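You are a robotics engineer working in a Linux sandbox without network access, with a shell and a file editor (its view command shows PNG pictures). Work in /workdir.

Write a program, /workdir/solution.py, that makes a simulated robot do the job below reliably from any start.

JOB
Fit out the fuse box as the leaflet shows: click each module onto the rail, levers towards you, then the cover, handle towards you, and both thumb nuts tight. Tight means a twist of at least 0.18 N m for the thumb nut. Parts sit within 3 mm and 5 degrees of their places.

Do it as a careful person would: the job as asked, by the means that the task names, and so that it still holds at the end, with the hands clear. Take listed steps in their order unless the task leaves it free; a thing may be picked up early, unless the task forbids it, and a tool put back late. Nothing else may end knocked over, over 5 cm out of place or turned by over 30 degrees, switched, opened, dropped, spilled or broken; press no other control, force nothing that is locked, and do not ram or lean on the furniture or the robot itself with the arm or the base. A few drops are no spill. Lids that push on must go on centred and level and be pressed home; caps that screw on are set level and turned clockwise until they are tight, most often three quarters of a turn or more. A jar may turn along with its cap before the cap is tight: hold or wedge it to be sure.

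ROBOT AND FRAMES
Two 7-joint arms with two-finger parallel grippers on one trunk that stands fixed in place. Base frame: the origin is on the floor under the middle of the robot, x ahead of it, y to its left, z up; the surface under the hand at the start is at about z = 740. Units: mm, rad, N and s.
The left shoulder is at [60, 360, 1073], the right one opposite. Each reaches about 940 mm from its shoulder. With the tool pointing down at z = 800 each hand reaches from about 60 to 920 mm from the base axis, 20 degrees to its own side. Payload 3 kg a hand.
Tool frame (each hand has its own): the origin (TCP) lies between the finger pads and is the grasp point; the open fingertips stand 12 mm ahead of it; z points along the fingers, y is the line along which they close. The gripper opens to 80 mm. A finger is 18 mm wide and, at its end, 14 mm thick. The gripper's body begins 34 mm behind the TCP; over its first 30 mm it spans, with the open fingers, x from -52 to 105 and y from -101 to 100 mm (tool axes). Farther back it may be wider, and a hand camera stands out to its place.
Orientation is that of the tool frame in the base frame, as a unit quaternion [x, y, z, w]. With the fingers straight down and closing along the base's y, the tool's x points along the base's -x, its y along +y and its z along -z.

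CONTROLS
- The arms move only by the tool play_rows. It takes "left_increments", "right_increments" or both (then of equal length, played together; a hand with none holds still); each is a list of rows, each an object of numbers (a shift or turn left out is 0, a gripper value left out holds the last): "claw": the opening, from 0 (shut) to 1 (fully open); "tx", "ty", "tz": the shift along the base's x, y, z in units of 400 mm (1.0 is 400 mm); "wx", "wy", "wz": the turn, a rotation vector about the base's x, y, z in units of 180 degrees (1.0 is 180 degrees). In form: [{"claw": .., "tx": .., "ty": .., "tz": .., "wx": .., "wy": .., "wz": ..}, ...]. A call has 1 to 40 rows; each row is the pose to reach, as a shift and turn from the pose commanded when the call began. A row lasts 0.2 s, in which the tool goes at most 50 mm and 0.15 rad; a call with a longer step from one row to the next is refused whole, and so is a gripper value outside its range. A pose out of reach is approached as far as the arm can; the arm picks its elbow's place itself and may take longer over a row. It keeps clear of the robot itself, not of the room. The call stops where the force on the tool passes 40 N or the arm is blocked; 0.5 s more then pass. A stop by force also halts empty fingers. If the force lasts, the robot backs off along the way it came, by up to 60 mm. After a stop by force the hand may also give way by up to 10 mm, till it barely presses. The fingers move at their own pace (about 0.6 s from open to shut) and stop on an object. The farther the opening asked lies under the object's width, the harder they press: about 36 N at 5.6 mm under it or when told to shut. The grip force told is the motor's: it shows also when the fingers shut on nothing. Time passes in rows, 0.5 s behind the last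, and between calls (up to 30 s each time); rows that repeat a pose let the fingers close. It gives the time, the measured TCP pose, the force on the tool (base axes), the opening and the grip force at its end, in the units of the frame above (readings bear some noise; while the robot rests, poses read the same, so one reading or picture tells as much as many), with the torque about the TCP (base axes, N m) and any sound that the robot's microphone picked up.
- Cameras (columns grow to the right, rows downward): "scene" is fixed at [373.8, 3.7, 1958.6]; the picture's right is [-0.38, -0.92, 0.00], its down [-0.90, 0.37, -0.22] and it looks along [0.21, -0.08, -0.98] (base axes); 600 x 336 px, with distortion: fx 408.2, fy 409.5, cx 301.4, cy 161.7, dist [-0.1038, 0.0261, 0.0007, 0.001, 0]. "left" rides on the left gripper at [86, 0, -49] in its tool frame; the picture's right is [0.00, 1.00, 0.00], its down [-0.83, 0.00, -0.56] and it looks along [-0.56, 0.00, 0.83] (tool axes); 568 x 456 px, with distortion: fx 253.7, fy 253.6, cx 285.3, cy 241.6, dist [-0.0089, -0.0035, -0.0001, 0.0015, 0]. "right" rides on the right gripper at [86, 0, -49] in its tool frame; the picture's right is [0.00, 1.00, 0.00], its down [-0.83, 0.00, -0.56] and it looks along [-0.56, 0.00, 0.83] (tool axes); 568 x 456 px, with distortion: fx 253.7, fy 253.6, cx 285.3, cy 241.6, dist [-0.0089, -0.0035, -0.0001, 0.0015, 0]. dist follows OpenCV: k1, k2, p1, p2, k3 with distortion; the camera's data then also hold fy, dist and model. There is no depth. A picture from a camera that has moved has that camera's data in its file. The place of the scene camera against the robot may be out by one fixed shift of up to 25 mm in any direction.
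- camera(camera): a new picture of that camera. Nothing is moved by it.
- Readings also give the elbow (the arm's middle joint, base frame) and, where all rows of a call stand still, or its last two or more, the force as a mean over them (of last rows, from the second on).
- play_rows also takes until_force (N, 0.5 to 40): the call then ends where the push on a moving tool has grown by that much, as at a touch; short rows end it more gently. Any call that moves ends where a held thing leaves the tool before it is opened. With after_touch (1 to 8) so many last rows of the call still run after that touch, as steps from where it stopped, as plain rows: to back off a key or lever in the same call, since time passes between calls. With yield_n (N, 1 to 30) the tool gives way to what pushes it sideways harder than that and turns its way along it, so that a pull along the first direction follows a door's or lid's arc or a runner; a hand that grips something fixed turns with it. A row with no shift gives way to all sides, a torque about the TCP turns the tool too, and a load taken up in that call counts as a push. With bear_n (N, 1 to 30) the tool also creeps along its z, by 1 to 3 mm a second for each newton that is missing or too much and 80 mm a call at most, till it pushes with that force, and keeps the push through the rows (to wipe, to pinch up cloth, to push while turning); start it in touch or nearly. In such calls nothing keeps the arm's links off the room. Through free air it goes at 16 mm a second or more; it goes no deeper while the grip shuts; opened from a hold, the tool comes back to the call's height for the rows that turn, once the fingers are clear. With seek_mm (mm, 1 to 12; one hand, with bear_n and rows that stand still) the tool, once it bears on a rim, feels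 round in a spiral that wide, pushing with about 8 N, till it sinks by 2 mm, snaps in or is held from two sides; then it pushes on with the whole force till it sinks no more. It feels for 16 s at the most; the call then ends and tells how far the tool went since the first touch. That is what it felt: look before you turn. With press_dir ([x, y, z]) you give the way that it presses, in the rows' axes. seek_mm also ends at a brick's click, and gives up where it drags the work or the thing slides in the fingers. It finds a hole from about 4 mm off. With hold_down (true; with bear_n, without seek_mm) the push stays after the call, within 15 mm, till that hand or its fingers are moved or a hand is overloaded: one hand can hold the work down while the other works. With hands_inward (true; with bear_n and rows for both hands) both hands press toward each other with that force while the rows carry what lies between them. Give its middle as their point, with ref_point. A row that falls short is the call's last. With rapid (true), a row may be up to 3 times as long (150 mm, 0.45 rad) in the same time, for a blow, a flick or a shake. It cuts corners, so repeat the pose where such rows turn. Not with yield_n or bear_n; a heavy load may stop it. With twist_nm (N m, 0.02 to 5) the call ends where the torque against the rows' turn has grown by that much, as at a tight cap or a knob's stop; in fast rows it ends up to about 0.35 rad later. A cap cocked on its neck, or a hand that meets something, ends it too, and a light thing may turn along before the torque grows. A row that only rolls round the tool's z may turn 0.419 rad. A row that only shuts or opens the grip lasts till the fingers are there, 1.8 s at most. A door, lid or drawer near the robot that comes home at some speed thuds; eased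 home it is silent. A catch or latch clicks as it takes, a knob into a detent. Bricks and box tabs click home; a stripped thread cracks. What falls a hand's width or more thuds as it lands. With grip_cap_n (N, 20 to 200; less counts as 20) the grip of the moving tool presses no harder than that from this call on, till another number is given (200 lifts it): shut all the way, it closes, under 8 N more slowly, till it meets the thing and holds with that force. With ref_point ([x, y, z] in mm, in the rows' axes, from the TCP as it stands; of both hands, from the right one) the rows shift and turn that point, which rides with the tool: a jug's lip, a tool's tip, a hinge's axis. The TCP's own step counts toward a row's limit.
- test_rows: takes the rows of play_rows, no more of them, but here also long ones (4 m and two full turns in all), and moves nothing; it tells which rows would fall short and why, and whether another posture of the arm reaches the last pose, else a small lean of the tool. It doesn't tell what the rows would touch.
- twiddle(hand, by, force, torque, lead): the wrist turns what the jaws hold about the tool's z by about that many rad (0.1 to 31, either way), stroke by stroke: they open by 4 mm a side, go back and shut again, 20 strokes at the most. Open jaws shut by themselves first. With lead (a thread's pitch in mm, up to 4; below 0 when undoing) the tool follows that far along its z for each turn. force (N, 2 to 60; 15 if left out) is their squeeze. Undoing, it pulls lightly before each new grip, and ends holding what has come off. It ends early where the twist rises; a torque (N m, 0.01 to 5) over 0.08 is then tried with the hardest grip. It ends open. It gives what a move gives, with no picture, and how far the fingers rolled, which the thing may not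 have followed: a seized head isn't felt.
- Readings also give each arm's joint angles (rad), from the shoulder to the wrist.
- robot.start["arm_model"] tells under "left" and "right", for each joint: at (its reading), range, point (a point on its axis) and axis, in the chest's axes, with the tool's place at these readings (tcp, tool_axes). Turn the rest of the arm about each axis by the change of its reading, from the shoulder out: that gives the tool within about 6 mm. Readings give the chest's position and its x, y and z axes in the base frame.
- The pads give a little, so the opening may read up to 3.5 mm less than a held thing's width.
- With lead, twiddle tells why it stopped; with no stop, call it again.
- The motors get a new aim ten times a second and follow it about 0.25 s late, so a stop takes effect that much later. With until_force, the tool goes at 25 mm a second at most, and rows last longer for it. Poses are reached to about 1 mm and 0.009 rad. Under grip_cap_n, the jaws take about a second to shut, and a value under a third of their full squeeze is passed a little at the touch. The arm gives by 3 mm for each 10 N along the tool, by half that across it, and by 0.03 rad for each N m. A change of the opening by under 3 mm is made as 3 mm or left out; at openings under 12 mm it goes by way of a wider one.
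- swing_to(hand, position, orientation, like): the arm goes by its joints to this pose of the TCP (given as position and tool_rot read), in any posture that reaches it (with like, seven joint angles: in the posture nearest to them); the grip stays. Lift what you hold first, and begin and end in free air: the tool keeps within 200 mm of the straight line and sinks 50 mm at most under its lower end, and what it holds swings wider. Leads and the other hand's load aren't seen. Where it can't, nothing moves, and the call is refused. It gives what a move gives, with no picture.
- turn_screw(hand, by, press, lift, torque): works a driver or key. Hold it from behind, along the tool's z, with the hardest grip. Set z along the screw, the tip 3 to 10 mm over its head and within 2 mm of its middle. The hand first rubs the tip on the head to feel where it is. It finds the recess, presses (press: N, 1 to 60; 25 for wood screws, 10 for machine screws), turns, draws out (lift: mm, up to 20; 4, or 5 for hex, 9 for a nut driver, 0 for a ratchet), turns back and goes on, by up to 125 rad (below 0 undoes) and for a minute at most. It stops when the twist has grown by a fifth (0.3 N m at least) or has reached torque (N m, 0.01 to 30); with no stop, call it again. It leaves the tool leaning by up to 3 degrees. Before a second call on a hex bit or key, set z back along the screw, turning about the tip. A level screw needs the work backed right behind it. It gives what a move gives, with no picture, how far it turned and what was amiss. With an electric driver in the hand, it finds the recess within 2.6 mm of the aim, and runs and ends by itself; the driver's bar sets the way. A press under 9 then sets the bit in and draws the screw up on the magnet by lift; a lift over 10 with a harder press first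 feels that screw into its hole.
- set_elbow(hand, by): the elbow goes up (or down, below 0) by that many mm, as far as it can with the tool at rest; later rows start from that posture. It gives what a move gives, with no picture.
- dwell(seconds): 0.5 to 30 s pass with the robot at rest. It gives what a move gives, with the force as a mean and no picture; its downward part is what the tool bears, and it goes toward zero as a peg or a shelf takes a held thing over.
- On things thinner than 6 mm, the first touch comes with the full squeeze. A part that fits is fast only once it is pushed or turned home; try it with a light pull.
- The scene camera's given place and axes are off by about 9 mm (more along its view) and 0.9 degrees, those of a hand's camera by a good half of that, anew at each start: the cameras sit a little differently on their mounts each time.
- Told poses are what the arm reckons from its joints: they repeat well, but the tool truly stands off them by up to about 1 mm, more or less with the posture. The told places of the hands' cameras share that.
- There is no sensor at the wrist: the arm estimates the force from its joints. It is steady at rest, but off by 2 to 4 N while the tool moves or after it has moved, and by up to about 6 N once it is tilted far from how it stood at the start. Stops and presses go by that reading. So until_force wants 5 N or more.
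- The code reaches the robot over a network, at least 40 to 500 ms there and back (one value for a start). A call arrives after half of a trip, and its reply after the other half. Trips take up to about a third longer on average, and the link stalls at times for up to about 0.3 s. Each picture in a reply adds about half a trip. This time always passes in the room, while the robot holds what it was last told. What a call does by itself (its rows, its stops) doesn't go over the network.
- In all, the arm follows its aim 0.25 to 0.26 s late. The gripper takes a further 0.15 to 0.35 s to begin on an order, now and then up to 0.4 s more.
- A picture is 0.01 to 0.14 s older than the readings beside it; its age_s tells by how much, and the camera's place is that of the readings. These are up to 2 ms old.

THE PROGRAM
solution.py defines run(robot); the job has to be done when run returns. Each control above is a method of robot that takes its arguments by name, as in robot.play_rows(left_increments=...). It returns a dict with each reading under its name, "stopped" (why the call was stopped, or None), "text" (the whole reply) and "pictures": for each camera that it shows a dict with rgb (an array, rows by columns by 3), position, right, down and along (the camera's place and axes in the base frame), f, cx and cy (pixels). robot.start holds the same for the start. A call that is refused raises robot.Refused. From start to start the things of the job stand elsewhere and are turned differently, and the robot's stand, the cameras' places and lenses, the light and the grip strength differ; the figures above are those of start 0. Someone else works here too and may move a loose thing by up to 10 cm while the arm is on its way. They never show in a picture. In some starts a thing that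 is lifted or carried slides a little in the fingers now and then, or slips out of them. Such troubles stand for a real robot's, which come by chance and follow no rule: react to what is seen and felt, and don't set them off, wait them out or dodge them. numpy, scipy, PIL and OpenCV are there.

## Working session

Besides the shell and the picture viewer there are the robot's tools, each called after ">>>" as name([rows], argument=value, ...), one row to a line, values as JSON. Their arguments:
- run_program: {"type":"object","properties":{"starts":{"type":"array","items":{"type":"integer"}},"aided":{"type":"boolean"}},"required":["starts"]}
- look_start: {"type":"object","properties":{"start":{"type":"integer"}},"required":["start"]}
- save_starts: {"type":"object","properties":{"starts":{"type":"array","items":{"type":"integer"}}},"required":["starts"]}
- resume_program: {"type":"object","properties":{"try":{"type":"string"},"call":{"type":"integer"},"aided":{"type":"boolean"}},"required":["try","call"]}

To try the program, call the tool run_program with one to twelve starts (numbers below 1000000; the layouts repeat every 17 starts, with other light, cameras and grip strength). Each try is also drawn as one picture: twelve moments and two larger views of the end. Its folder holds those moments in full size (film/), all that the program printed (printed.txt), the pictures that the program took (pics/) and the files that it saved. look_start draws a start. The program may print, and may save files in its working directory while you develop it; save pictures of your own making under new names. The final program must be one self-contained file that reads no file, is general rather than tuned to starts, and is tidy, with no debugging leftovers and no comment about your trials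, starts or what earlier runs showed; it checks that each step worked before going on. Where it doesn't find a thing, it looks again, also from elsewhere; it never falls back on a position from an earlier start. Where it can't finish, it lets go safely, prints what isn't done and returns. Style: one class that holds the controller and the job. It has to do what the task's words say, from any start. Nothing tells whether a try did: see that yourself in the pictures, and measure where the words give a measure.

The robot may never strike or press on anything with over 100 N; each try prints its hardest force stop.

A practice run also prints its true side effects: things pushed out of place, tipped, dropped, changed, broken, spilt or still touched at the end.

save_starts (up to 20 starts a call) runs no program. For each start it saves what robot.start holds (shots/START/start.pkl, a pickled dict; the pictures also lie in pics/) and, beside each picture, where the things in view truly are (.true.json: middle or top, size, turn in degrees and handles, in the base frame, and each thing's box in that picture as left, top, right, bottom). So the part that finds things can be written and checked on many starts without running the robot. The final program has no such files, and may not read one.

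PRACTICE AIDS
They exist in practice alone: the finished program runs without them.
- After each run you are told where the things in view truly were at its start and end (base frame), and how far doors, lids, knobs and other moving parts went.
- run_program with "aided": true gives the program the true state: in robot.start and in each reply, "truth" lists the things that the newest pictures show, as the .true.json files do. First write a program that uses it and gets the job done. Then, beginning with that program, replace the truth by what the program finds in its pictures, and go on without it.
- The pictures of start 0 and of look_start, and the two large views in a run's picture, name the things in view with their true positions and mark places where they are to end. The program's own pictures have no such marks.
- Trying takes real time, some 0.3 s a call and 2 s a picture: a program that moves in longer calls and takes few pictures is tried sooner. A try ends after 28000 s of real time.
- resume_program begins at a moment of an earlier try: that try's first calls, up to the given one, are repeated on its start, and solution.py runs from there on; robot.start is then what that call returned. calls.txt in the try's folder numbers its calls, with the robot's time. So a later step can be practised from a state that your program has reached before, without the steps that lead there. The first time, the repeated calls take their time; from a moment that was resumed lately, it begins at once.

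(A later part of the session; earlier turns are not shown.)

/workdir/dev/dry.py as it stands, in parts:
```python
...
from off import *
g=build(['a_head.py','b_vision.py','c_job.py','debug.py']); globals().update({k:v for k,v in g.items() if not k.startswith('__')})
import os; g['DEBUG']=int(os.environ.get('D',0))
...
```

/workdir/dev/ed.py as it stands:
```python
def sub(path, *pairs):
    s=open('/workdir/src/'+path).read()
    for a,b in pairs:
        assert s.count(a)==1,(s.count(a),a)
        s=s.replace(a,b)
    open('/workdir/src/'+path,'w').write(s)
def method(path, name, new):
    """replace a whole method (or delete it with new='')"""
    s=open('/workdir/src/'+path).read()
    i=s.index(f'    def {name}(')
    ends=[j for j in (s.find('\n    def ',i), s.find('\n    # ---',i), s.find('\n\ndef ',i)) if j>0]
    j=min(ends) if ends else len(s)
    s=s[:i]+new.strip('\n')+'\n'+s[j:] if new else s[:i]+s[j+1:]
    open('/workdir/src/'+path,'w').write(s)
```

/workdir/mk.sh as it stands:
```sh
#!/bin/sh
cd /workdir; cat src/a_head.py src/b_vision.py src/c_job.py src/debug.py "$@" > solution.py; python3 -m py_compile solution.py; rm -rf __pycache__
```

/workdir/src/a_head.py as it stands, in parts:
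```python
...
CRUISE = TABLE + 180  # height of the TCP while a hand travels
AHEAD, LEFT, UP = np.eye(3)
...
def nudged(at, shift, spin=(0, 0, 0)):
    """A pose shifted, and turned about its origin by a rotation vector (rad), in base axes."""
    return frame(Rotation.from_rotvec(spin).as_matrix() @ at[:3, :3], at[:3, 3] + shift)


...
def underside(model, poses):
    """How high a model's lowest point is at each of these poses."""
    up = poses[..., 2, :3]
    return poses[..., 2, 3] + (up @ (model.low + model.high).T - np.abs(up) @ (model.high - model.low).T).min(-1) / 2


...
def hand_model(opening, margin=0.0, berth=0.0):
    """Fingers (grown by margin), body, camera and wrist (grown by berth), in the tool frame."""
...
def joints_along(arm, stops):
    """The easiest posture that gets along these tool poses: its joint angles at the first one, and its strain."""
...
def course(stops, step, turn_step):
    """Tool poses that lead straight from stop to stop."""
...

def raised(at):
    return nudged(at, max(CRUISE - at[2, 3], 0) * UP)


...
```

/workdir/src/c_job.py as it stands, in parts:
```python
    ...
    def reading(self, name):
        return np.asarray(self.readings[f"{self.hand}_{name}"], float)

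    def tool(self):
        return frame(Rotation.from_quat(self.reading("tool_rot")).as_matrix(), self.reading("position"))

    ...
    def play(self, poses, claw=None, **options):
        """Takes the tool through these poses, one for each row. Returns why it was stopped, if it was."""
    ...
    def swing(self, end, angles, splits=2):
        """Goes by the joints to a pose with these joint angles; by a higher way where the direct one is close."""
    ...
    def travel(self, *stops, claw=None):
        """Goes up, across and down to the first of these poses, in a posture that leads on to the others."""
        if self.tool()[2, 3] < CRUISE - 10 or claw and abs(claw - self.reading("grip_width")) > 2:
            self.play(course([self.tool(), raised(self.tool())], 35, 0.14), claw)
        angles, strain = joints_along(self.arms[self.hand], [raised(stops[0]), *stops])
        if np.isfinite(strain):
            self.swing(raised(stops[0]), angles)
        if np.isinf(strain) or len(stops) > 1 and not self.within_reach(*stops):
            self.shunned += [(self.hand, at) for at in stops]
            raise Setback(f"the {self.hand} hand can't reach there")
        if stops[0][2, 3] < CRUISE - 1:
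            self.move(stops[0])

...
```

```bash
cd /workdir/dev; python3 - <<'EOF'
from ed import *
sub('a_head.py',('''def raised(at):
    return nudged(at, max(CRUISE - at[2, 3], 0) * UP)
''','''def raised(tool):
    """A tool pose lifted to where the hand can travel, however it leans."""
    return nudged(tool, max(CRUISE - tool[2, 3], CRUISE - 60 - underside(hand_model(80), tool), 0) * UP)
'''))
sub('c_job.py',('''        if self.tool()[2, 3] < CRUISE - 10 or claw and abs(claw - self.reading("grip_width")) > 2:
            self.play(course([self.tool(), raised(self.tool())], 35, 0.14), claw)
        angles, strain = joints_along(self.arms[self.hand], [raised(stops[0]), *stops])
        if np.isfinite(strain):
            self.swing(raised(stops[0]), angles)
''','''        start, top = self.tool(), raised(stops[0])
        if raised(start)[2, 3] > start[2, 3] + 10 or claw and abs(claw - self.reading("grip_width")) > 2:
            self.play(course([start, raised(start)], 35, 0.14), claw)
        angles, strain = joints_along(self.arms[self.hand], [top, *stops])
        if np.isfinite(strain):
            self.swing(top, angles)
'''),('if stops[0][2, 3] < CRUISE - 1:','if top[2, 3] > stops[0][2, 3] + 1:'))
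EOF
export OMP_NUM_THREADS=1 OPENBLAS_NUM_THREADS=1; (D=1 python3 dry.py 21 22 > /tmp/d1.txt 2>&1 &  D=1 python3 dry.py 30 32 29 > /tmp/d2.txt 2>&1; wait); cat /tmp/d1.txt /tmp/d2.txt | grep -A2 "    via\|cpu.*sim" | cut -c1-240 | grep -v "^--\|^==\|plan" | head -90
```

```text
    via [ 78.  58.  39.  23.   9.  -1.  -7. -10.  -9.  -4.   6.  19.  35.] [542.83 267.89 951.88] 7.588940697225725e-05
      > l [542.8 267.9 951.9] miss [0. 0. 0. 0. 0. 0.] F [0. 0. 0.] w 45.0 swing [ 0.42  0.23  0.01  2.13 -0.69  1.32 -1.4 ] got [ 0.42  0.23  0.01  2.13 -0.69  1.32 -1.4 ] snap
      > l [564.4  74.4 920. ] miss [ 0.  0.  0. -0.  0.  0.] F [0. 0. 0.] w 45.0 swing [ 0.85  0.51  0.    2.04 -1.39  1.42 -0.6 ] got [ 0.85  0.51  0.    2.04 -1.39  1.42 -0.6 ] snap
    via [ 68.  34.   3. -22. -40. -49. -49. -42. -33. -19.   4.  33.  68.] [686.37 -86.41 952.31] 0.00016835309517356423
    via [68. 57. 47. 38. 30. 23. 17. 13. 11. 10. 11. 15. 21.] [ 712.18 -159.79 1009.42] 0.0002229231466938717
      > r [ 712.2 -159.8 1009.4] miss [ 0.  0.  0.  0.  0. -0.] F [0. 0. 0.] w 14.0 swing [ 0.23  0.44 -0.01  1.64  0.39  1.05  1.01] got [ 0.23  0.44 -0.01  1.64  0.39  1.05  1.01] snap
      > r [686.4 -86.4 952.3] miss [ 0.  0.  0.  0. -0.  0.] F [0. 0. 0.] w 14.0 swing [ 0.37  0.58 -0.01  1.53  0.23  1.13  0.68] got [ 0.37  0.58 -0.01  1.53  0.23  1.13  0.68] snap
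    via [21. 17. 16. 14. 13. 13. 15. 20. 26. 35. 44. 56. 68.] [ 587.09  -16.12 1000.56] 1.5988730028911536e-06
      > r [ 587.1  -16.1 1000.6] miss [ 0.  0.  0.  0.  0. -0.] F [0. 0. 0.] w 14.0 swing [0.57 0.46 0.   1.57 0.03 1.36 0.29] got [0.57 0.46 0.   1.57 0.03 1.36 0.29] snap
      > r [518.5  81.8 920. ] miss [0. 0. 0. 0. 0. 0.] F [0. 0. 0.] w 14.0 swing [ 0.89  0.77  0.    1.3  -0.4   1.61 -0.58] got [ 0.89  0.77  0.    1.3  -0.4   1.61 -0.58] snap
4 cpu 29 sim 657 bla:l45/0 pur:l17/25 pur:l45/12 blu:l45/12 ora:l45/12 ora:r45/12 yel:l17/52 yel:r45/0 gre:l45/13 gre:r45/0 bla:l45/13 via via bla:r45/0 gre:l45/52 gre:l45/0 red:l35/26 red:l45/0 cov:r14/38 via via via via via via cov:r14/0 
      > l [ 400.  560. 1050.] miss [0. 0. 0. 0. 0. 0.] F [0. 0. 0.] w 80.2 swing [-0.53 -0.45 -0.    2.58 -0.    1.   -0.53] got [-0.53 -0.45 -0.    2.58 -0.    1.   -0.53]
    via [ 75.  57.  39.  21.   6.  -5. -12. -15. -13.  -7.   3.  17.  35.] [432.5   97.04 938.7 ] 9.293551978899789e-05
      > l [432.5  97.  938.7] miss [0. 0. 0. 0. 0. 0.] F [0. 0. 0.] w 45.0 swing [ 0.71  0.27  0.01  2.06 -0.25  1.45 -0.17] got [ 0.71  0.27  0.01  2.06 -0.25  1.45 -0.17] snap
      > l [390.   -7.9 920. ] miss [ 0.  0.  0. -0.  0. -0.] F [0. 0. 0.] w 45.0 swing [ 1.08  0.79 -0.    1.5  -0.56  2.09 -0.42] got [ 1.08  0.79 -0.    1.5  -0.56  2.09 -0.42] snap
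    via [ 63.  49.  34.  20.   7.  -4. -11. -16. -16. -12.  -2.  13.  33.] [419.65  65.13 953.37] 5.554364283899669e-05
      > l [419.6  65.1 953.4] miss [ 0.  0.  0.  0. -0. -0.] F [0. 0. 0.] w 45.0 swing [ 0.7   0.33  0.    1.92 -0.05  1.6  -0.73] got [ 0.7   0.33  0.    1.92 -0.05  1.6  -0.73] snap
      > l [390.   -5.7 920. ] miss [0. 0. 0. 0. 0. 0.] F [0. 0. 0.] w 45.0 swing [ 1.05  0.64 -0.    1.67 -0.49  1.86 -0.4 ] got [ 1.05  0.64 -0.    1.67 -0.49  1.86 -0.4 ] snap
    via [71. 53. 37. 22. 11.  2. -3. -5. -3.  2. 11. 22. 35.] [507.9    5.   961.02] 0.00016255924771482904
      > l [507.9   5.  961. ] miss [ 0.  0.  0. -0. -0.  0.] F [0. 0. 0.] w 45.0 swing [ 0.88  0.28  0.01  2.1  -1.04  1.11 -0.06] got [ 0.88  0.28  0.01  2.1  -1.04  1.11 -0.06] snap
      > l [417.1 -80.  920. ] miss [ 0.  0.  0. -0. -0. -0.] F [0. 0. 0.] w 45.0 swing [ 1.16  0.34  0.    2.32 -1.83  1.18 -0.48] got [ 1.16  0.34  0.    2.32 -1.83  1.18 -0.48] snap
    via [71. 58. 43. 21.  2. 14. 30. 49. 65. 65. 64. 63. 62.] [ 720.48 -403.17  993.24] 1.2998952639611368e-07
      > r [ 720.5 -403.2  993.2] miss [ 0.  0.  0. -0.  0.  0.] F [0. 0. 0.] w 14.0 swing [-0.06  0.41 -0.    1.7  -0.    1.03 -0.89] got [-0.06  0.41 -0.    1.7  -0.    1.03 -0.89] snap
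      > r [ 622.8 -169.8  920. ] miss [ 0.  0.  0. -0. -0. -0.] F [0. 0. 0.] w 14.0 swing [ 0.33  0.33  0.    2.05 -0.    0.77 -1.24] got [ 0.33  0.33  0.    2.05 -0.    0.77 -1.24] snap
5 cpu 22 sim 558 bla:r45/2 pur:l45/0 pur:r45/0 blu:r45/1 ora:r45/1 yel:l45/2 yel:r45/0 gre:r45/0 DRAG bla:l45/14 via via bla:r45/0 gre:l45/29 via via gre:r45/0 red:l45/10 via via red:l45/0 cov:r14/0 via via fir:r25/0 sec:r25/0
      > l [ 400.  560. 1050.] miss [0. 0. 0. 0. 0. 0.] F [0. 0. 0.] w 80.0 swing [-0.53 -0.45 -0.    2.58 -0.    1.   -0.53] got [-0.53 -0.45 -0.    2.58 -0.    1.   -0.53]
    via [79. 69. 60. 48. 38. 29. 18. 13.  6.  9. 14. 21. 35.] [362.07 -19.77 975.47] 3.765278933771721e-05
      > r [362.1 -19.8 975.5] miss [ 0.  0.  0.  0. -0. -0.] F [0. 0. 0.] w 45.0 swing [ 0.53 -0.06  0.    2.55  1.28  1.1  -0.46] got [ 0.53 -0.06  0.    2.55  1.28  1.1  -0.46] snap
      > r [450.   -7.9 920. ] miss [ 0.  0.  0.  0. -0.  0.] F [0. 0. 0.] w 45.0 swing [0.44 0.25 0.   2.46 1.89 1.18 0.42] got [0.44 0.25 0.   2.46 1.89 1.18 0.42] snap
    via [56. 50. 38. 25. 17. 15. 16. 18. 24. 34. 47. 64. 83.] [354.44 -48.7  954.25] 1.6368753181461433e-05
      > r [354.4 -48.7 954.2] miss [ 0.  0.  0.  0. -0. -0.] F [0. 0. 0.] w 58.0 swing [ 0.54 -0.07  0.    2.55  1.    1.06  0.04] got [ 0.54 -0.07  0.    2.55  1.    1.06  0.04] snap
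      > r [450.  -3. 920.] miss [ 0.  0.  0.  0.  0. -0.] F [0. 0. 0.] w 58.0 swing [ 0.74  0.16 -0.    2.29  0.    0.69 -0.83] got [ 0.74  0.16 -0.    2.29  0.    0.69 -0.83] snap
    via [76. 64. 52. 40. 31. 22. 17. 14. 13. 14. 17. 22. 31.] [595.46  32.34 984.28] 7.539858535572378e-05
      > l [595.5  32.3 984.3] miss [ 0.  0.  0. -0. -0. -0.] F [0. 0. 0.] w 45.0 swing [ 0.4   0.39 -0.01  1.81  0.68  1.15 -1.25] got [ 0.4   0.39 -0.01  1.81  0.68  1.15 -1.25] snap
      > l [451.8  -0.  920. ] miss [0. 0. 0. 0. 0. 0.] F [0. 0. 0.] w 45.0 swing [ 0.61  0.46 -0.    1.82  0.37  1.44 -2.69] got [ 0.61  0.46 -0.    1.82  0.37  1.44 -2.69] snap
13 cpu 20 sim 472 bla:l45/0 pur:l45/0 blu:l45/1 ora:l45/0 yel:l45/1 gre:l45/0 bla:r45/0 bla:r45/13 via via bla:r45/0 via via gre:l45/52 via via gre:l45/0 red:l45/0 cov:r14/0 fir:l25/0 sec:r25/0
      > l [ 400.  560. 1050.] miss [0. 0. 0. 0. 0. 0.] F [0. 0. 0.] w 80.1 swing [-0.53 -0.45 -0.    2.58  0.    1.   -0.53] got [-0.53 -0.45 -0.    2.58  0.    1.   -0.53]
    via [ 79.  57.  38.  20.   5.  -6. -13. -16. -15. -10.   1.  16.  35.] [375.14  26.54 945.88] 0.00020986756984898018
      > r [375.1  26.5 945.9] miss [ 0.  0.  0. -0.  0. -0.] F [0. 0. 0.] w 45.0 swing [ 1.12  0.24  0.01  2.15 -0.76  1.28  0.11] got [ 1.12  0.24  0.01  2.15 -0.76  1.28  0.11] snap
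      > r [444.4 -74.4 920. ] miss [ 0.  0.  0. -0. -0.  0.] F [0. 0. 0.] w 45.0 swing [ 1.04  0.37  0.    2.27 -1.24  1.49 -0.49] got [ 1.04  0.37  0.    2.27 -1.24  1.49 -0.49] snap
    via [72. 56. 43. 31. 20. 11.  4.  0. -0.  3. 10. 21. 35.] [526.92  38.68 968.87] 0.00015434079622827167
      > l [526.9  38.7 968.9] miss [ 0.  0.  0.  0. -0.  0.] F [0. 0. 0.] w 45.0 swing [ 0.84  0.23  0.01  2.19 -1.25  1.09 -0.02] got [ 0.84  0.23  0.01  2.19 -1.25  1.09 -0.02] snap
      > l [444.1 -80.  920. ] miss [ 0.  0.  0. -0. -0. -0.] F [0. 0. 0.] w 45.0 swing [ 1.11  0.36  0.    2.28 -1.88  1.15 -0.49] got [ 1.11  0.36  0.    2.28 -1.88  1.15 -0.49] snap
    via [76. 73. 67. 57. 46. 33. 20.  9.  0. -3.  0. 11. 31.] [429.63 -27.73 967.05] 8.489396497530516e-05
      > l [429.6 -27.7 967. ] miss [ 0.  0.  0.  0.  0. -0.] F [0. 0. 0.] w 45.0 swing [ 0.82  0.33  0.01  1.85 -0.06  1.4  -2.11] got [ 0.82  0.33  0.01  1.85 -0.06  1.4  -2.11] snap
      > l [451.8 -80.  920. ] miss [0. 0. 0. 0. 0. 0.] F [0. 0. 0.] w 45.0 swing [ 0.71  0.6  -0.    1.6   0.41  1.49 -2.59] got [ 0.71  0.6  -0.    1.6   0.41  1.49 -2.59] snap
    via [ 71.  64.   9.   7.  -4. -12.   3.  23.  47.  66.  65.  64.  62.] [ 731.66 -352.41  995.17] 3.385403631809733e-09
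      > r [ 731.7 -352.4  995.2] miss [ 0.  0.  0.  0.  0. -0.] F [0. 0. 0.] w 14.0 swing [ 0.01  0.44  0.    1.65  0.    1.05 -0.63] got [ 0.01  0.44  0.    1.65  0.    1.05 -0.63] snap
      > r [ 623.3 -169.6  920. ] miss [ 0.  0.  0. -0. -0.  0.] F [0. 0. 0.] w 14.0 swing [ 0.33  0.33 -0.    2.04  0.    0.77 -1.24] got [ 0.33  0.33 -0.    2.04  0.    0.77 -1.24] snap
15 cpu 26 sim 619 bla:r45/1 pur:l45/0 pur:r45/0 blu:r45/1 ora:l45/1 ora:r45/0 yel:l45/0 yel:r45/0 gre:r45/1 bla:r45/13 via via bla:r45/0 gre:l45/13 via via gre:r45/0 DRAG red:l46/13 red:l45/52 via via red:r45/0 cov:r14/0 via via fir:r25/0 s
      > l [ 400.  560. 1050.] miss [0. 0. 0. 0. 0. 0.] F [0. 0. 0.] w 79.9 swing [-0.53 -0.45 -0.    2.58 -0.    1.   -0.53] got [-0.53 -0.45 -0.    2.58 -0.    1.   -0.53]
    via [79. 71. 60. 50. 41. 36. 30. 19. 15. 15. 16. 23. 35.] [ 445.25 -152.07  981.99] 9.892011911341701e-05
      > l [ 445.2 -152.1  982. ] miss [ 0.  0.  0.  0.  0. -0.] F [0. 0. 0.] w 45.0 swing [0.77 0.29 0.01 2.1  1.61 0.85 0.09] got [0.77 0.29 0.01 2.1  1.61 0.85 0.09] snap
      > l [ 510.  -192.1  920. ] miss [ 0.  0.  0. -0. -0. -0.] F [0. 0. 0.] w 45.0 swing [0.67 0.59 0.08 1.89 2.04 0.92 0.57] got [0.67 0.59 0.08 1.89 2.04 0.92 0.57] snap
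    via [76. 76. 72. 65. 54. 41. 27. 15.  5. -0.  1. 12. 31.] [464.55  17.54 969.69] 7.00424832866977e-05
      > l [464.6  17.5 969.7] miss [ 0.  0.  0.  0. -0.  0.] F [0. 0. 0.] w 45.0 swing [ 0.74  0.32  0.01  1.87 -0.12  1.4  -2.16] got [ 0.74  0.32  0.01  1.87 -0.12  1.4  -2.16] snap
      > l [481.8 -40.  920. ] miss [0. 0. 0. 0. 0. 0.] F [0. 0. 0.] w 45.0 swing [ 0.63  0.6  -0.    1.6   0.37  1.51 -2.64] got [ 0.63  0.6  -0.    1.6   0.37  1.51 -2.64] snap
12 cpu 31 sim 696 bla:r45/0 pur:l45/0 pur:r45/0 blu:r45/0 ora:l45/0 ora:r45/0 yel:l45/0 yel:r45/0 gre:l45/0 gre:r45/0 bla:l45/13 via via bla:r45/0 DRAG gre:l46/13 gre:l45/52 gre:r45/0 DRAG red:l46/34 red:l45/52 via via red:r45/0 cov:r14/0 f
```

```bash
cd /workdir; ./mk.sh
```

```text
(no output)
```

>>> run_program(starts=[100,90,97,89])

```text
start 100: the program ran to its end; ended at 3503 s after 1013 calls; force stops 4, the hardest at 40 N; side effects: none; picture: runs/016_start100/film.png
truly, at the start (base frame, mm): fuse box case middle [675.0, -170.0, 779.0], turned -90.0 degrees; fuse box cover middle [810.0, -575.0, 755.0], turned 178.0 degrees; red isolator middle [823.0, 45.0, 758.0], turned 146.0 degrees; grey trip switch middle [779.0, 308.0, 758.0], turned 49.0 degrees; black breaker middle [620.0, 156.0, 784.0], turned -90.0 degrees; purple breaker middle [736.0, 134.0, 784.0], turned -90.0 degrees; blue breaker middle [620.0, 72.0, 784.0], turned -90.0 degrees; orange breaker middle [620.0, 240.0, 784.0], turned -90.0 degrees; yellow breaker middle [736.0, 178.0, 784.0], turned -90.0 degrees; green breaker middle [620.0, 198.0, 784.0], turned -90.0 degrees; blank module middle [435.0, 223.0, 749.0], turned 10.0 degrees; thumb nut middle [578.0, -504.0, 748.0], turned 163.0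 degrees; thumb nut middle [613.0, -428.0, 748.0], turned 171.0 degrees; breaker holder middle [678.0, 156.0, 752.0], turned -90.0 degrees
truly, at the end (base frame, mm): fuse box case middle [682.0, -185.0, 779.0], turned -86.0 degrees; fuse box cover middle [683.0, -186.0, 814.0], turned -86.0 degrees; red isolator middle [677.0, -104.0, 797.0], turned -86.0 degrees; grey trip switch middle [679.0, -140.0, 797.0], turned -86.0 degrees; black breaker middle [681.0, -167.0, 797.0], turned -86.0 degrees; purple breaker middle [682.0, -185.0, 797.0], turned -86.0 degrees; blue breaker middle [683.0, -203.0, 797.0], turned -86.0 degrees; orange breaker middle [685.0, -221.0, 797.0], turned -86.0 degrees; yellow breaker middle [686.0, -239.0, 797.0], turned -86.0 degrees; green breaker middle [687.0, -257.0, 797.0], turned -86.0 degrees; blank module middle [688.0, -275.0, 793.0], turned 94.0 degrees; thumb nut middle [691.0, -325.0, 822.0], turned 40.0 degrees; thumb nut middle [673.0, -46.0, 817.0], turned 105.0 degrees
 0.6  0.4] w 79.8 swing [-0.53 -0.45 -0.    2.58 -0.    1.   -0.53] got [-0.51 -0.45 -0.02  2.59 -0.01  1.   -0.52]
      > r [ 466.1 -531.   960.2] miss [ 0.8 -0.2 -0.1  0.1 -0.   0.2] F [-0.1  0.4  0.4] w 79.6 swing [-0.38 -0.07 -0.    2.44 -0.08  0.94 -0.33] got [-0.47 -0.07  0.09  2.44 -0.07  0.94 -0.34]
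  [v267] right [ 466.9 -531.2  960.1] t 3468.7 cpu 335
      > r [ 672.  -551.9  990.2] miss [-0.3 -0.7  1.  -0.2  0.  -0.3] F [1.3 1.1 0.3] w 79.6 swing [-0.3   0.4   0.    1.71 -0.03  1.11 -0.28] got [-0.31  0.4   0.01  1.71 -0.04  1.11 -0.27]
  [v268] right [ 671.7 -552.6  991.2] t 3471.7 cpu 335
      > r [ 710.1 -257.5  961.9] miss [-0.8 -0.1 -0.5  0.  -0.1  0. ] F [ 1.4  0.2 -0.2] w 79.6 swing [ 0.15  0.49 -0.    1.65  0.01  1.09  0.15] got [0.15 0.48 0.01 1.66 0.01 1.08 0.15]
  [v269] right [ 709.3 -257.6  961.4] t 3473.6 cpu 335
      > r [ 586.  -164.6  947.9] miss [-0.6  0.1 -0.4  0.3 -0.2 -0.2] F [2.5 0.8 0.8] w 79.6 swing [ 0.42  0.19 -0.1   2.17  0.28  0.77  1.52] got [ 0.38  0.19 -0.06  2.18  0.27  0.76  1.52]
  [v270] right [ 585.4 -164.5  947.5] t 3476.5 cpu 335
      > r [ 477.4 -115.3  982.7] miss [-0.3 -0.2  0.1 -0.1  0.2  0. ] F [0.8 1.7 0.6] w 79.6 swing [0.49 0.05 0.   2.22 0.14 1.12 0.41] got [0.4  0.05 0.09 2.21 0.13 1.12 0.42]
  [v271] right [ 477.1 -115.5  982.8] t 3479.2 cpu 335
      > r [ 602.4 -115.9  939.4] miss [-0.2 -0.5  0.2 -0.1  0.1  0.2] F [-0.4  0.2 -0.2] w 79.6 swing [ 0.46  0.33 -0.    1.96 -0.19  0.93 -0.99] got [ 0.41  0.33  0.06  1.96 -0.22  0.94 -0.97]
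  [v272] right [ 602.2 -116.4  939.6] t 3482.2 cpu 335
      > r [ 615.7 -459.5  957.7] miss [ 0.2  0.4  0.  -0.   0.2  0.2] F [-0.1  0.9  0.6] w 79.6 swing [-0.18  0.19  0.    2.14 -0.    0.82 -1.75] got [-0.16  0.19 -0.01  2.13  0.    0.82 -1.75]
  [v273] right [ 615.9 -459.1  957.7] t 3485.0 cpu 335
    found leaflet 0.78 0.25 [ 876.3 -171.8  740. ] [-0.5  -0.    0.87] 0 of 1
    found holder 0.68 0.87 [677.5 155.4 739.6] [ 0.   -0.01  1.  ] 0 of 1
    found leaflet 0.78 0.25 [ 876.3 -171.8  740. ] [-0.5  -0.    0.87] 0 of 1
    found holder 0.69 0.87 [677.5 155.4 739.6] [ 0.   -0.01  1.  ] 0 of 1
    found leaflet 0.78 0.25 [ 876.3 -171.8  740. ] [-0.5  -0.    0.87] 0 of 1
    found holder 0.69 0.87 [677.5 155.4 739.6] [ 0.   -0.01  1.  ] 0 of 1
      > r [ 400. -560. 1050.] miss [-0.1  0.2  0.3  0.   0.2 -0.1] F [-0.3 -0.2  0.2] w 79.6 swing [-0.53 -0.45 -0.    2.58 -0.    1.   -0.53] got [-0.52 -0.44 -0.01  2.58 -0.01  1.01 -0.52]
Not fitted: second nut.

start 90: the program ran to its end; ended at 2491 s after 589 calls; force stops 1, the hardest at 40 N; side effects: none; picture: runs/016_start90/film.png
truly, at the start (base frame, mm): fuse box case middle [675.0, -170.0, 779.0], turned -90.0 degrees; fuse box cover middle [802.0, -593.0, 755.0], turned -154.0 degrees; red isolator middle [773.0, 122.0, 760.0], turned 15.0 degrees; grey trip switch middle [658.0, 341.0, 766.0], turned 39.0 degrees; black breaker middle [563.0, 143.0, 784.0], turned -77.0 degrees; purple breaker middle [681.0, 147.0, 784.0], turned -77.0 degrees; blue breaker middle [581.0, 61.0, 784.0], turned -77.0 degrees; orange breaker middle [544.0, 225.0, 784.0], turned -77.0 degrees; yellow breaker middle [671.0, 189.0, 784.0], turned -77.0 degrees; green breaker middle [553.0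, 184.0, 784.0], turned -77.0 degrees; blank module middle [593.0, 297.0, 752.0], turned 97.0 degrees; thumb nut middle [437.0, -383.0, 748.0], turned 59.0 degrees; thumb nut middle [520.0, -355.0, 748.0], turned 110.0 degrees; breaker holder middle [619.0, 155.0, 752.0], turned -77.0 degrees; leaflet middle [968.0, -170.0, 873.0], turned -90.0 degrees
truly, at the end (base frame, mm): fuse box case middle [672.0, -169.0, 779.0], turned -90.0 degrees; fuse box cover middle [673.0, -171.0, 814.0], turned -90.0 degrees; red isolator middle [672.0, -89.0, 797.0], turned -90.0 degrees; grey trip switch middle [672.0, -125.0, 797.0], turned -90.0 degrees; black breaker middle [672.0, -151.0, 797.0], turned -90.0 degrees; purple breaker middle [673.0, -169.0, 797.0], turned -90.0 degrees; blue breaker middle [672.0, -187.0, 797.0], turned -90.0 degrees; orange breaker middle [673.0, -205.0, 797.0], turned -90.0 degrees; yellow breaker middle [673.0, -223.0, 797.0], turned -90.0 degrees; green breaker middle [672.0, -241.0, 797.0], turned -90.0 degrees; blank module middle [673.0, -259.0, 793.0], turned -90.0 degrees; thumb nut middle [672.0, -309.0, 817.0], turned 49.0 degrees; thumb nut middle [672.0, -29.0, 817.0], turned -128.0 degrees
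1 is at the shoulder); short by 0.0 mm and 0.14 rad)
  [v113] right [ 672.7 -310.4  850.4] t 2296.1 cpu 109
    grip second nut 0.91 [36, 36, 35, 34, 31, 25, 13, -3, -15, 27, -13, 30] [ 0.01  0.01  0.02 -0.    0.07  0.  ]
    case 0.79 94 [ 672.35 -169.85  739.64] -0.1
      > r [ 671.2 -308.7  831.4] miss [  1.5  -1.7  19.    0.8   1.5 -45.3] F [1.1 2.3 0.9] w 23.4 {'until_force': 8} right hand out of reach, approached as far as the arm can: row 2 (row 2: joint 7 at its end (1 is at the shoulder); short by 1.0 mm and 0.105 rad)
      > r [ 672.7 -310.4  850.4] miss [ -0.6   0.7 -16.5   0.   -0.6  -0.2] F [1.7 1.4 1.5] w 23.4 {'bear_n': 10, 'seek_mm': 3} right hand out of reach, approached as far as the arm can: row 6 (row 6: joint 7 at its end (1 is at the shoulder); short by 0.0 mm and 0.0 rad) the right tool went since the first touch: [-0.1, 0.0, 0.0] stopped in row 6 (right hand): it sank and bears again, or is held from two sides; the commanded pose is now the measured one
    nut depth 5.47
      > r [ 673.1 -309.2  832.7] miss [0. 0. 0. 0. 0. 0.] F [-0.1  1.7  0.4] w 37.8 twiddle fingers rolled: 6.999 strokes: 3
      > r [ 672.4 -310.   832.3] miss [0. 0. 0. 0. 0. 0.] F [0.6 2.4 0.5] w 37.8 twiddle fingers rolled: 6.999 strokes: 4
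      > r [ 672.8 -309.9  831.1] miss [0. 0. 0. 0. 0. 0.] F [ 1.5 -0.3  1.6] w 37.8 twiddle fingers rolled: 6.999 strokes: 4
      > r [ 672.8 -310.   830.3] miss [0. 0. 0. 0. 0. 0.] F [-1.1  3.6 -1.2] w 37.8 twiddle fingers rolled: 6.999 strokes: 3
      > r [ 672.7 -309.7  830.3] miss [0. 0. 0. 0. 0. 0.] F [-1.2  3.2  0.3] w 37.8 twiddle fingers rolled: 6.999 strokes: 4
      > r [ 672.9 -308.7  830.4] miss [0. 0. 0. 0. 0. 0.] F [ 0.   2.2 -0.5] w 37.8 twiddle fingers rolled: 3.718 strokes: 4 stopped: the twist at the wrist rose to the torque asked for
      > r [ 672.9 -308.7  830.4] miss [ 0.  -0.1  0.   0.   0.   0. ] F [ 0.   2.3 -0.6] w 40.8 
      > r [ 673.8 -309.9  883.4] miss [-0.6  0.   0.2 -0.   0.  -0.1] F [ 1.3  2.5 -2.2] w 40.8 
  [v114] right [ 673.2 -309.9  883.6] t 2486.7 cpu 110
    case 0.97 374 [ 671.96 -169.4   739.95] 0.07
    seated second nut 0.94 [ 0.04 -0.02  0.14  0.04 -0.03 -0.  ]
      > r [ 673.2 -309.9  920. ] miss [-0.2 -0.1  0.1  0.  -0.   0.1] F [ 1.7  1.8 -0.5] w 79.8 
      > r [ 400. -560. 1050.] miss [-0.2 -0.2 -0.1  0.1  0.   0.1] F [ 1.7  1.8 -0.9] w 79.8 swing [-0.53 -0.45 -0.    2.58  0.    1.   -0.53] got [-0.54 -0.45  0.    2.58  0.    1.   -0.54]
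The fuse box is fitted out.

start 97: the program ran to its end; ended at 1526 s after 651 calls; force stops 3, the hardest at 40 N; side effects: none; picture: runs/016_start97/film.png
truly, at the start (base frame, mm): fuse box case middle [710.0, -205.0, 779.0], turned -90.0 degrees; fuse box cover middle [742.0, -609.0, 755.0], turned 37.0 degrees; red isolator middle [857.0, 49.0, 761.0], turned 25.0 degrees; grey trip switch middle [909.0, 186.0, 758.0], turned 165.0 degrees; black breaker middle [659.0, 144.0, 784.0], turned -93.0 degrees; purple breaker middle [774.0, 115.0, 784.0], turned -93.0 degrees; blue breaker middle [654.0, 60.0, 784.0], turned -93.0 degrees; orange breaker middle [664.0, 228.0, 784.0], turned -93.0 degrees; yellow breaker middle [776.0, 159.0, 784.0], turned -93.0 degrees; green breaker middle [661.0, 186.0, 784.0], turned -93.0 degrees; blank module middle [477.0, -19.0, 749.0], turned -122.0 degrees; thumb nut middle [596.0, -430.0, 748.0], turned -112.0 degrees; thumb nut middle [506.0, -331.0, 748.0], turned -76.0 degrees; breaker holder middle [717.0, 141.0, 752.0], turned -93.0 degrees
truly, at the end (base frame, mm): fuse box case middle [710.0, -205.0, 779.0], turned -90.0 degrees; fuse box cover middle [710.0, -204.0, 814.0], turned -90.0 degrees; red isolator middle [710.0, -124.0, 797.0], turned -90.0 degrees; grey trip switch middle [710.0, -160.0, 797.0], turned -90.0 degrees; black breaker middle [710.0, -187.0, 797.0], turned -90.0 degrees; purple breaker middle [710.0, -205.0, 797.0], turned -90.0 degrees; blue breaker middle [710.0, -223.0, 797.0], turned -90.0 degrees; orange breaker middle [710.0, -241.0, 797.0], turned -90.0 degrees; yellow breaker middle [710.0, -259.0, 797.0], turned -90.0 degrees; green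 breaker middle [710.0, -277.0, 797.0], turned -90.0 degrees; blank module middle [710.0, -295.0, 793.0], turned 90.0 degrees; thumb nut middle [710.0, -65.0, 817.0], turned -73.0 degrees; thumb nut middle [710.0, -345.0, 817.0], turned 144.0 degrees
8] w 24.2 
      > r [ 710.5 -344.1  844.7] miss [-0.1 -0.4 -0.4 -0.3  0.2  0.2] F [ 1.1 -1.1  0.3] w 24.2 
  [v135] right [ 710.4 -344.5  844.3] t 1322.1 cpu 116
    grip second nut 0.91 [21, 21, 20, 22, 10, -2, -9, -10, -15, -17, -16, -16] [-0.82  0.33  1.1   0.03  0.15 -0.  ]
    case 0.49 167 [ 709.97 -204.17  739.09] 0.22
      > r [ 709.7 -343.5  826.2] miss [ 0.1 -0.6  3.7  0.3 -0.3  0. ] F [ 0.3 -1.8  0.4] w 23.5 {'until_force': 8} stopped in row 10 (right hand): the force on the tool changed by as much as was asked; the commanded pose now lies on the row's line, as far along as the tool g
      > r [ 709.7 -343.5  826.2] miss [ 0.1 -0.6  3.7  0.3 -0.2  0.2] F [-1.  -1.9  0.7] w 23.5 {'until_force': 8} stopped in row 2 (right hand): the force on the tool changed by as much as was asked; the commanded pose now lies on the row's line, as far along as the tool go
      > r [ 709.8 -344.1  829.9] miss [ 0.1  0.1 -0.1 -0.1  0.2 -0.2] F [-2.6 -4.2  6.1] w 23.5 {'bear_n': 6}
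    nut depth 6.59
      > r [ 710.7 -344.5  828.6] miss [0. 0. 0. 0. 0. 0.] F [ 0.6 -2.6  0.8] w 37.8 twiddle fingers rolled: 6.999 strokes: 3
      > r [ 710.4 -344.5  827.2] miss [0. 0. 0. 0. 0. 0.] F [ 0.5 -1.4 -0.5] w 37.8 twiddle fingers rolled: 6.999 strokes: 4
      > r [ 710.4 -344.7  825.9] miss [0. 0. 0. 0. 0. 0.] F [ 0.9 -1.9  0.7] w 37.8 twiddle fingers rolled: 6.999 strokes: 4
      > r [ 709.8 -344.1  824.5] miss [0. 0. 0. 0. 0. 0.] F [ 1.2 -2.1  0.3] w 37.8 twiddle fingers rolled: 6.999 strokes: 4
      > r [ 709.9 -344.8  823.4] miss [0. 0. 0. 0. 0. 0.] F [ 1.7 -1.5  0.2] w 37.8 twiddle fingers rolled: 6.999 strokes: 3
      > r [ 709.6 -344.6  822.5] miss [0. 0. 0. 0. 0. 0.] F [ 0.1 -2.2  1.4] w 37.0 twiddle fingers rolled: 3.246 strokes: 3 stopped: the twist at the wrist rose to the torque asked for
      > r [ 709.6 -344.6  822.5] miss [ 0.  -0.1  0.   0.   0.   0. ] F [ 0.2 -2.3  1.5] w 40.0 
      > r [ 710.  -346.2  875.5] miss [-0.5 -0.  -0.3  0.2  0.  -0. ] F [ 0.4 -2.5  0.5] w 40.0 
  [v136] right [ 709.5 -346.2  875.2] t 1520.6 cpu 118
    case 0.57 181 [ 710.42 -203.98  738.9 ] 0.22
    seated second nut 0.94 [-0.78 -0.77  0.07 -0.02 -0.06  0.  ]
      > r [ 709.5 -346.2  920. ] miss [ 0.  -0.1  0.2 -0.2 -0.3 -0.2] F [-0.1 -1.2  0.9] w 80.0 
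      > r [ 400. -560. 1050.] miss [-0.5 -0.1  0.2 -0.1 -0.1 -0.3] F [ 0.9 -0.5  0.7] w 80.0 swing [-0.53 -0.45 -0.    2.58  0.    1.   -0.53] got [-0.52 -0.45 -0.02  2.58 -0.01  1.   -0.52]
The fuse box is fitted out.

start 89: the program ran to its end; ended at 545 s after 322 calls; force stops 0; side effects: none; picture: runs/016_start89/film.png
truly, at the start (base frame, mm): fuse box case middle [781.0, 7.0, 779.0], turned -90.0 degrees; fuse box cover middle [842.0, -457.0, 755.0], turned 25.0 degrees; red isolator middle [887.0, 257.0, 784.0], turned -113.0 degrees; grey trip switch middle [597.0, 236.0, 758.0], turned -86.0 degrees; black breaker middle [809.0, 371.0, 784.0], turned -113.0 degrees; purple breaker middle [908.0, 306.0, 784.0], turned -113.0 degrees; blue breaker middle [777.0, 294.0, 784.0], turned -113.0 degrees; orange breaker middle [842.0, 449.0, 784.0], turned -113.0 degrees; yellow breaker middle [925.0, 346.0, 784.0], turned -113.0 degrees; green breaker middle [826.0, 410.0, 784.0], turned -113.0 degrees; blank module middle [618.0, 463.0, 749.0], turned -116.0 degrees; thumb nut middle [711.0, -322.0, 748.0], turned 115.0 degrees; thumb nut middle [640.0, -170.0, 748.0], turned -69.0 degrees
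truly, at the end (base frame, mm): fuse box case middle [781.0, 7.0, 779.0], turned -90.0 degrees; fuse box cover middle [842.0, -457.0, 755.0], turned 25.0 degrees; red isolator middle [887.0, 257.0, 784.0], turned -113.0 degrees; grey trip switch middle [597.0, 236.0, 758.0], turned -86.0 degrees; black breaker middle [781.0, 25.0, 797.0], turned -90.0 degrees; purple breaker middle [781.0, 7.0, 797.0], turned -90.0 degrees; blue breaker middle [781.0, -11.0, 797.0], turned -90.0 degrees; orange breaker middle [781.0, -29.0, 797.0], turned -90.0 degrees; yellow breaker middle [481.0, 360.0, 778.0], turned -113.0 degrees; green breaker middle [570.0, 82.0, 778.0], turned -90.0 degrees; blank module middle [618.0, 463.0, 749.0], turned -116.0 degrees; thumb nut middle [711.0, -322.0, 748.0], turned 115.0 degrees; thumb nut middle [640.0, -170.0, 748.0], turned -69.0 degrees
  0.88 -0.14  1.33  1.42  0.36  1.58]
Setback: the left hand didn't get through: it found no way there; nothing moved.
      > l [895.6 358.4 920. ] miss [0. 0. 0. 0. 0. 0.] F [-1.  -2.  -2.1] w 17.4 
  plan yellow weighed (8, 4) cpu 81
      0 left part [923. 347. 885.] [-0.  0.  1.] grip [-30.2   0.   35.3] w 17 lean 51 yaw -203 posture [638.  17. 121.] cost 0.0
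      2 left part [510. -80. 740.] [0. 0. 1.] grip [-30.2   0.   35.3] w 17 lean 51 yaw -180 posture [503.  39.  14.] cost 1.97
      2 right part [510. -80. 740.] [0. 0. 1.] grip [ 0. -3. 61.] w 45 lean 0 yaw 90 posture [445.  24. -13.] cost 0.3
      1 right part [781. -47. 759.] [-0.  0.  1.] grip [ 0. -3. 61.] w 45 lean 0 yaw 90 posture [699.  61. -22.] cost 1.86
    via [60. 50. 38. 25. 13.  5.  1. -1.  3. 12. 26. 42. 60.] [629.15  21.99 972.15] 0.000134075804096808
      > l [629.2  22.  972.1] miss [ 266.4  336.3  -52.1   83.2  -29.4 -136.2] F [-1.  -1.8 -2. ] w 17.4 swing [ 0.57  0.34 -0.01  1.95 -0.34  0.62  0.16] got [ 0.12  0.88 -0.14  1.33  1.42  0.36  1.58]
Setback: the left hand didn't get through: it found no way there; nothing moved.
      > l [895.6 358.3 920. ] miss [0.  0.1 0.  0.  0.  0. ] F [-0.9 -2.  -2.1] w 17.4 
      > l [452.2 371.9 920. ] miss [-0.4  0.2  0.3 -0.2 -0.1 -0.1] F [-0.6 -0.8 -3.5] w 17.4 swing [-0.1  -0.24  0.04  2.85  2.25  0.47  0.54] got [-0.09 -0.24  0.03  2.85  2.25  0.47  0.54]
      > l [451.8 372.1 740. ] miss [ 0.4 -0.2 35.4  0.   0.   0. ] F [-0.3 -0.1 -0.5] w 17.4 {'until_force': 8} stopped in row 32 (left hand): the force on the tool changed by as much as was asked; the commanded pose now lies on the row's line, as far along as the tool go
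      > l [451.8 372.1 740. ] miss [ 0.4 -0.3 35.4  0.   0.   0. ] F [ 0.1 -1.  -2. ] w 17.4 {'until_force': 8} stopped in row 2 (left hand): the force on the tool changed by as much as was asked; the commanded pose now lies on the row's line, as far along as the tool got
      > l [452.2 371.8 775.4] miss [-0.1  0.  -0.1  0.   0.   0. ] F [-0.2 -0.9 -2.6] w 26.4 
      > l [420.  385.6 811.7] miss [ 0.3  0.1 -0.2  0.   0.   0. ] F [ 0.7 -0.9 -2.6] w 26.4 
      > l [420.3 385.7 920. ] miss [ 0.2  0.1  0.1  0.2 -0.   0.1] F [-0.3 -1.8 -2.5] w 79.7 
      > l [ 400.  560. 1050.] miss [ 0.1  0.3 -0.1 -0.2  0.1 -0.1] F [ 1.4 -1.1 -2.6] w 79.7 swing [-0.53 -0.45 -0.    2.58  0.    1.   -0.53] got [-0.52 -0.44 -0.01  2.58 -0.    1.01 -0.53]
Not fitted: yellow, green, blank, grey, red, cover, first nut, second nut.
```

```bash
cd /workdir; ls; wc -l src/*.py solution.py; for s in 100 90 89; do echo "#### $s"; grep -n "Setback\|^==" runs/016_start$s/printed.txt | cut -c1-220 | head -70; done
```

```text
dev
mk.sh
pics
runs
shots
solution.py
src
start0
   516 src/a_head.py
   439 src/b_vision.py
   681 src/c_job.py
    33 src/debug.py
  1669 solution.py
  3338 total
#### 100
58:== black 42.2
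100:== purple 110.0
179:== blue 189.7
221:== orange 226.7
294:== yellow 300.8
385:== green 386.6
425:== blank 421.9
499:== grey 489.1
525:Setback: the grey has slipped out.
762:== red 767.8
886:== cover 907.9
921:== first nut 939.8
985:== second nut 1559.2
1122:Setback: the second nut has slipped out.
1221:Setback: the second nut has slipped out.
#### 90
58:== black 48.4
101:== purple 123.8
176:== blue 207.5
217:== orange 246.8
258:== yellow 288.4
332:== green 368.8
372:== blank 408.9
461:== grey 510.0
542:== red 605.0
561:Setback: the red has slipped out.
666:== cover 749.2
701:== first nut 785.6
769:== second nut 1427.7
#### 89
60:== black 50.1
101:== purple 115.4
173:== blue 190.4
246:== orange 267.7
324:== yellow 357.5
418:Setback: the left hand didn't get through: it found no way there; nothing moved.
427:Setback: the left hand didn't get through: it found no way there; nothing moved.
436:Setback: the left hand didn't get through: it found no way there; nothing moved.
445:Setback: the left hand didn't get through: it found no way there; nothing moved.
454:Setback: the left hand didn't get through: it found no way there; nothing moved.
463:Setback: the left hand didn't get through: it found no way there; nothing moved.
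472:Setback: the left hand didn't get through: it found no way there; nothing moved.
481:Setback: the left hand didn't get through: it found no way there; nothing moved.
490:Setback: the left hand didn't get through: it found no way there; nothing moved.
499:Setback: the left hand didn't get through: it found no way there; nothing moved.
508:Setback: the left hand didn't get through: it found no way there; nothing moved.
517:Setback: the left hand didn't get through: it found no way there; nothing moved.
526:Setback: the left hand didn't get through: it found no way there; nothing moved.
535:Setback: the left hand didn't get through: it found no way there; nothing moved.
544:Setback: the left hand didn't get through: it found no way there; nothing moved.
553:Setback: the left hand didn't get through: it found no way there; nothing moved.
```

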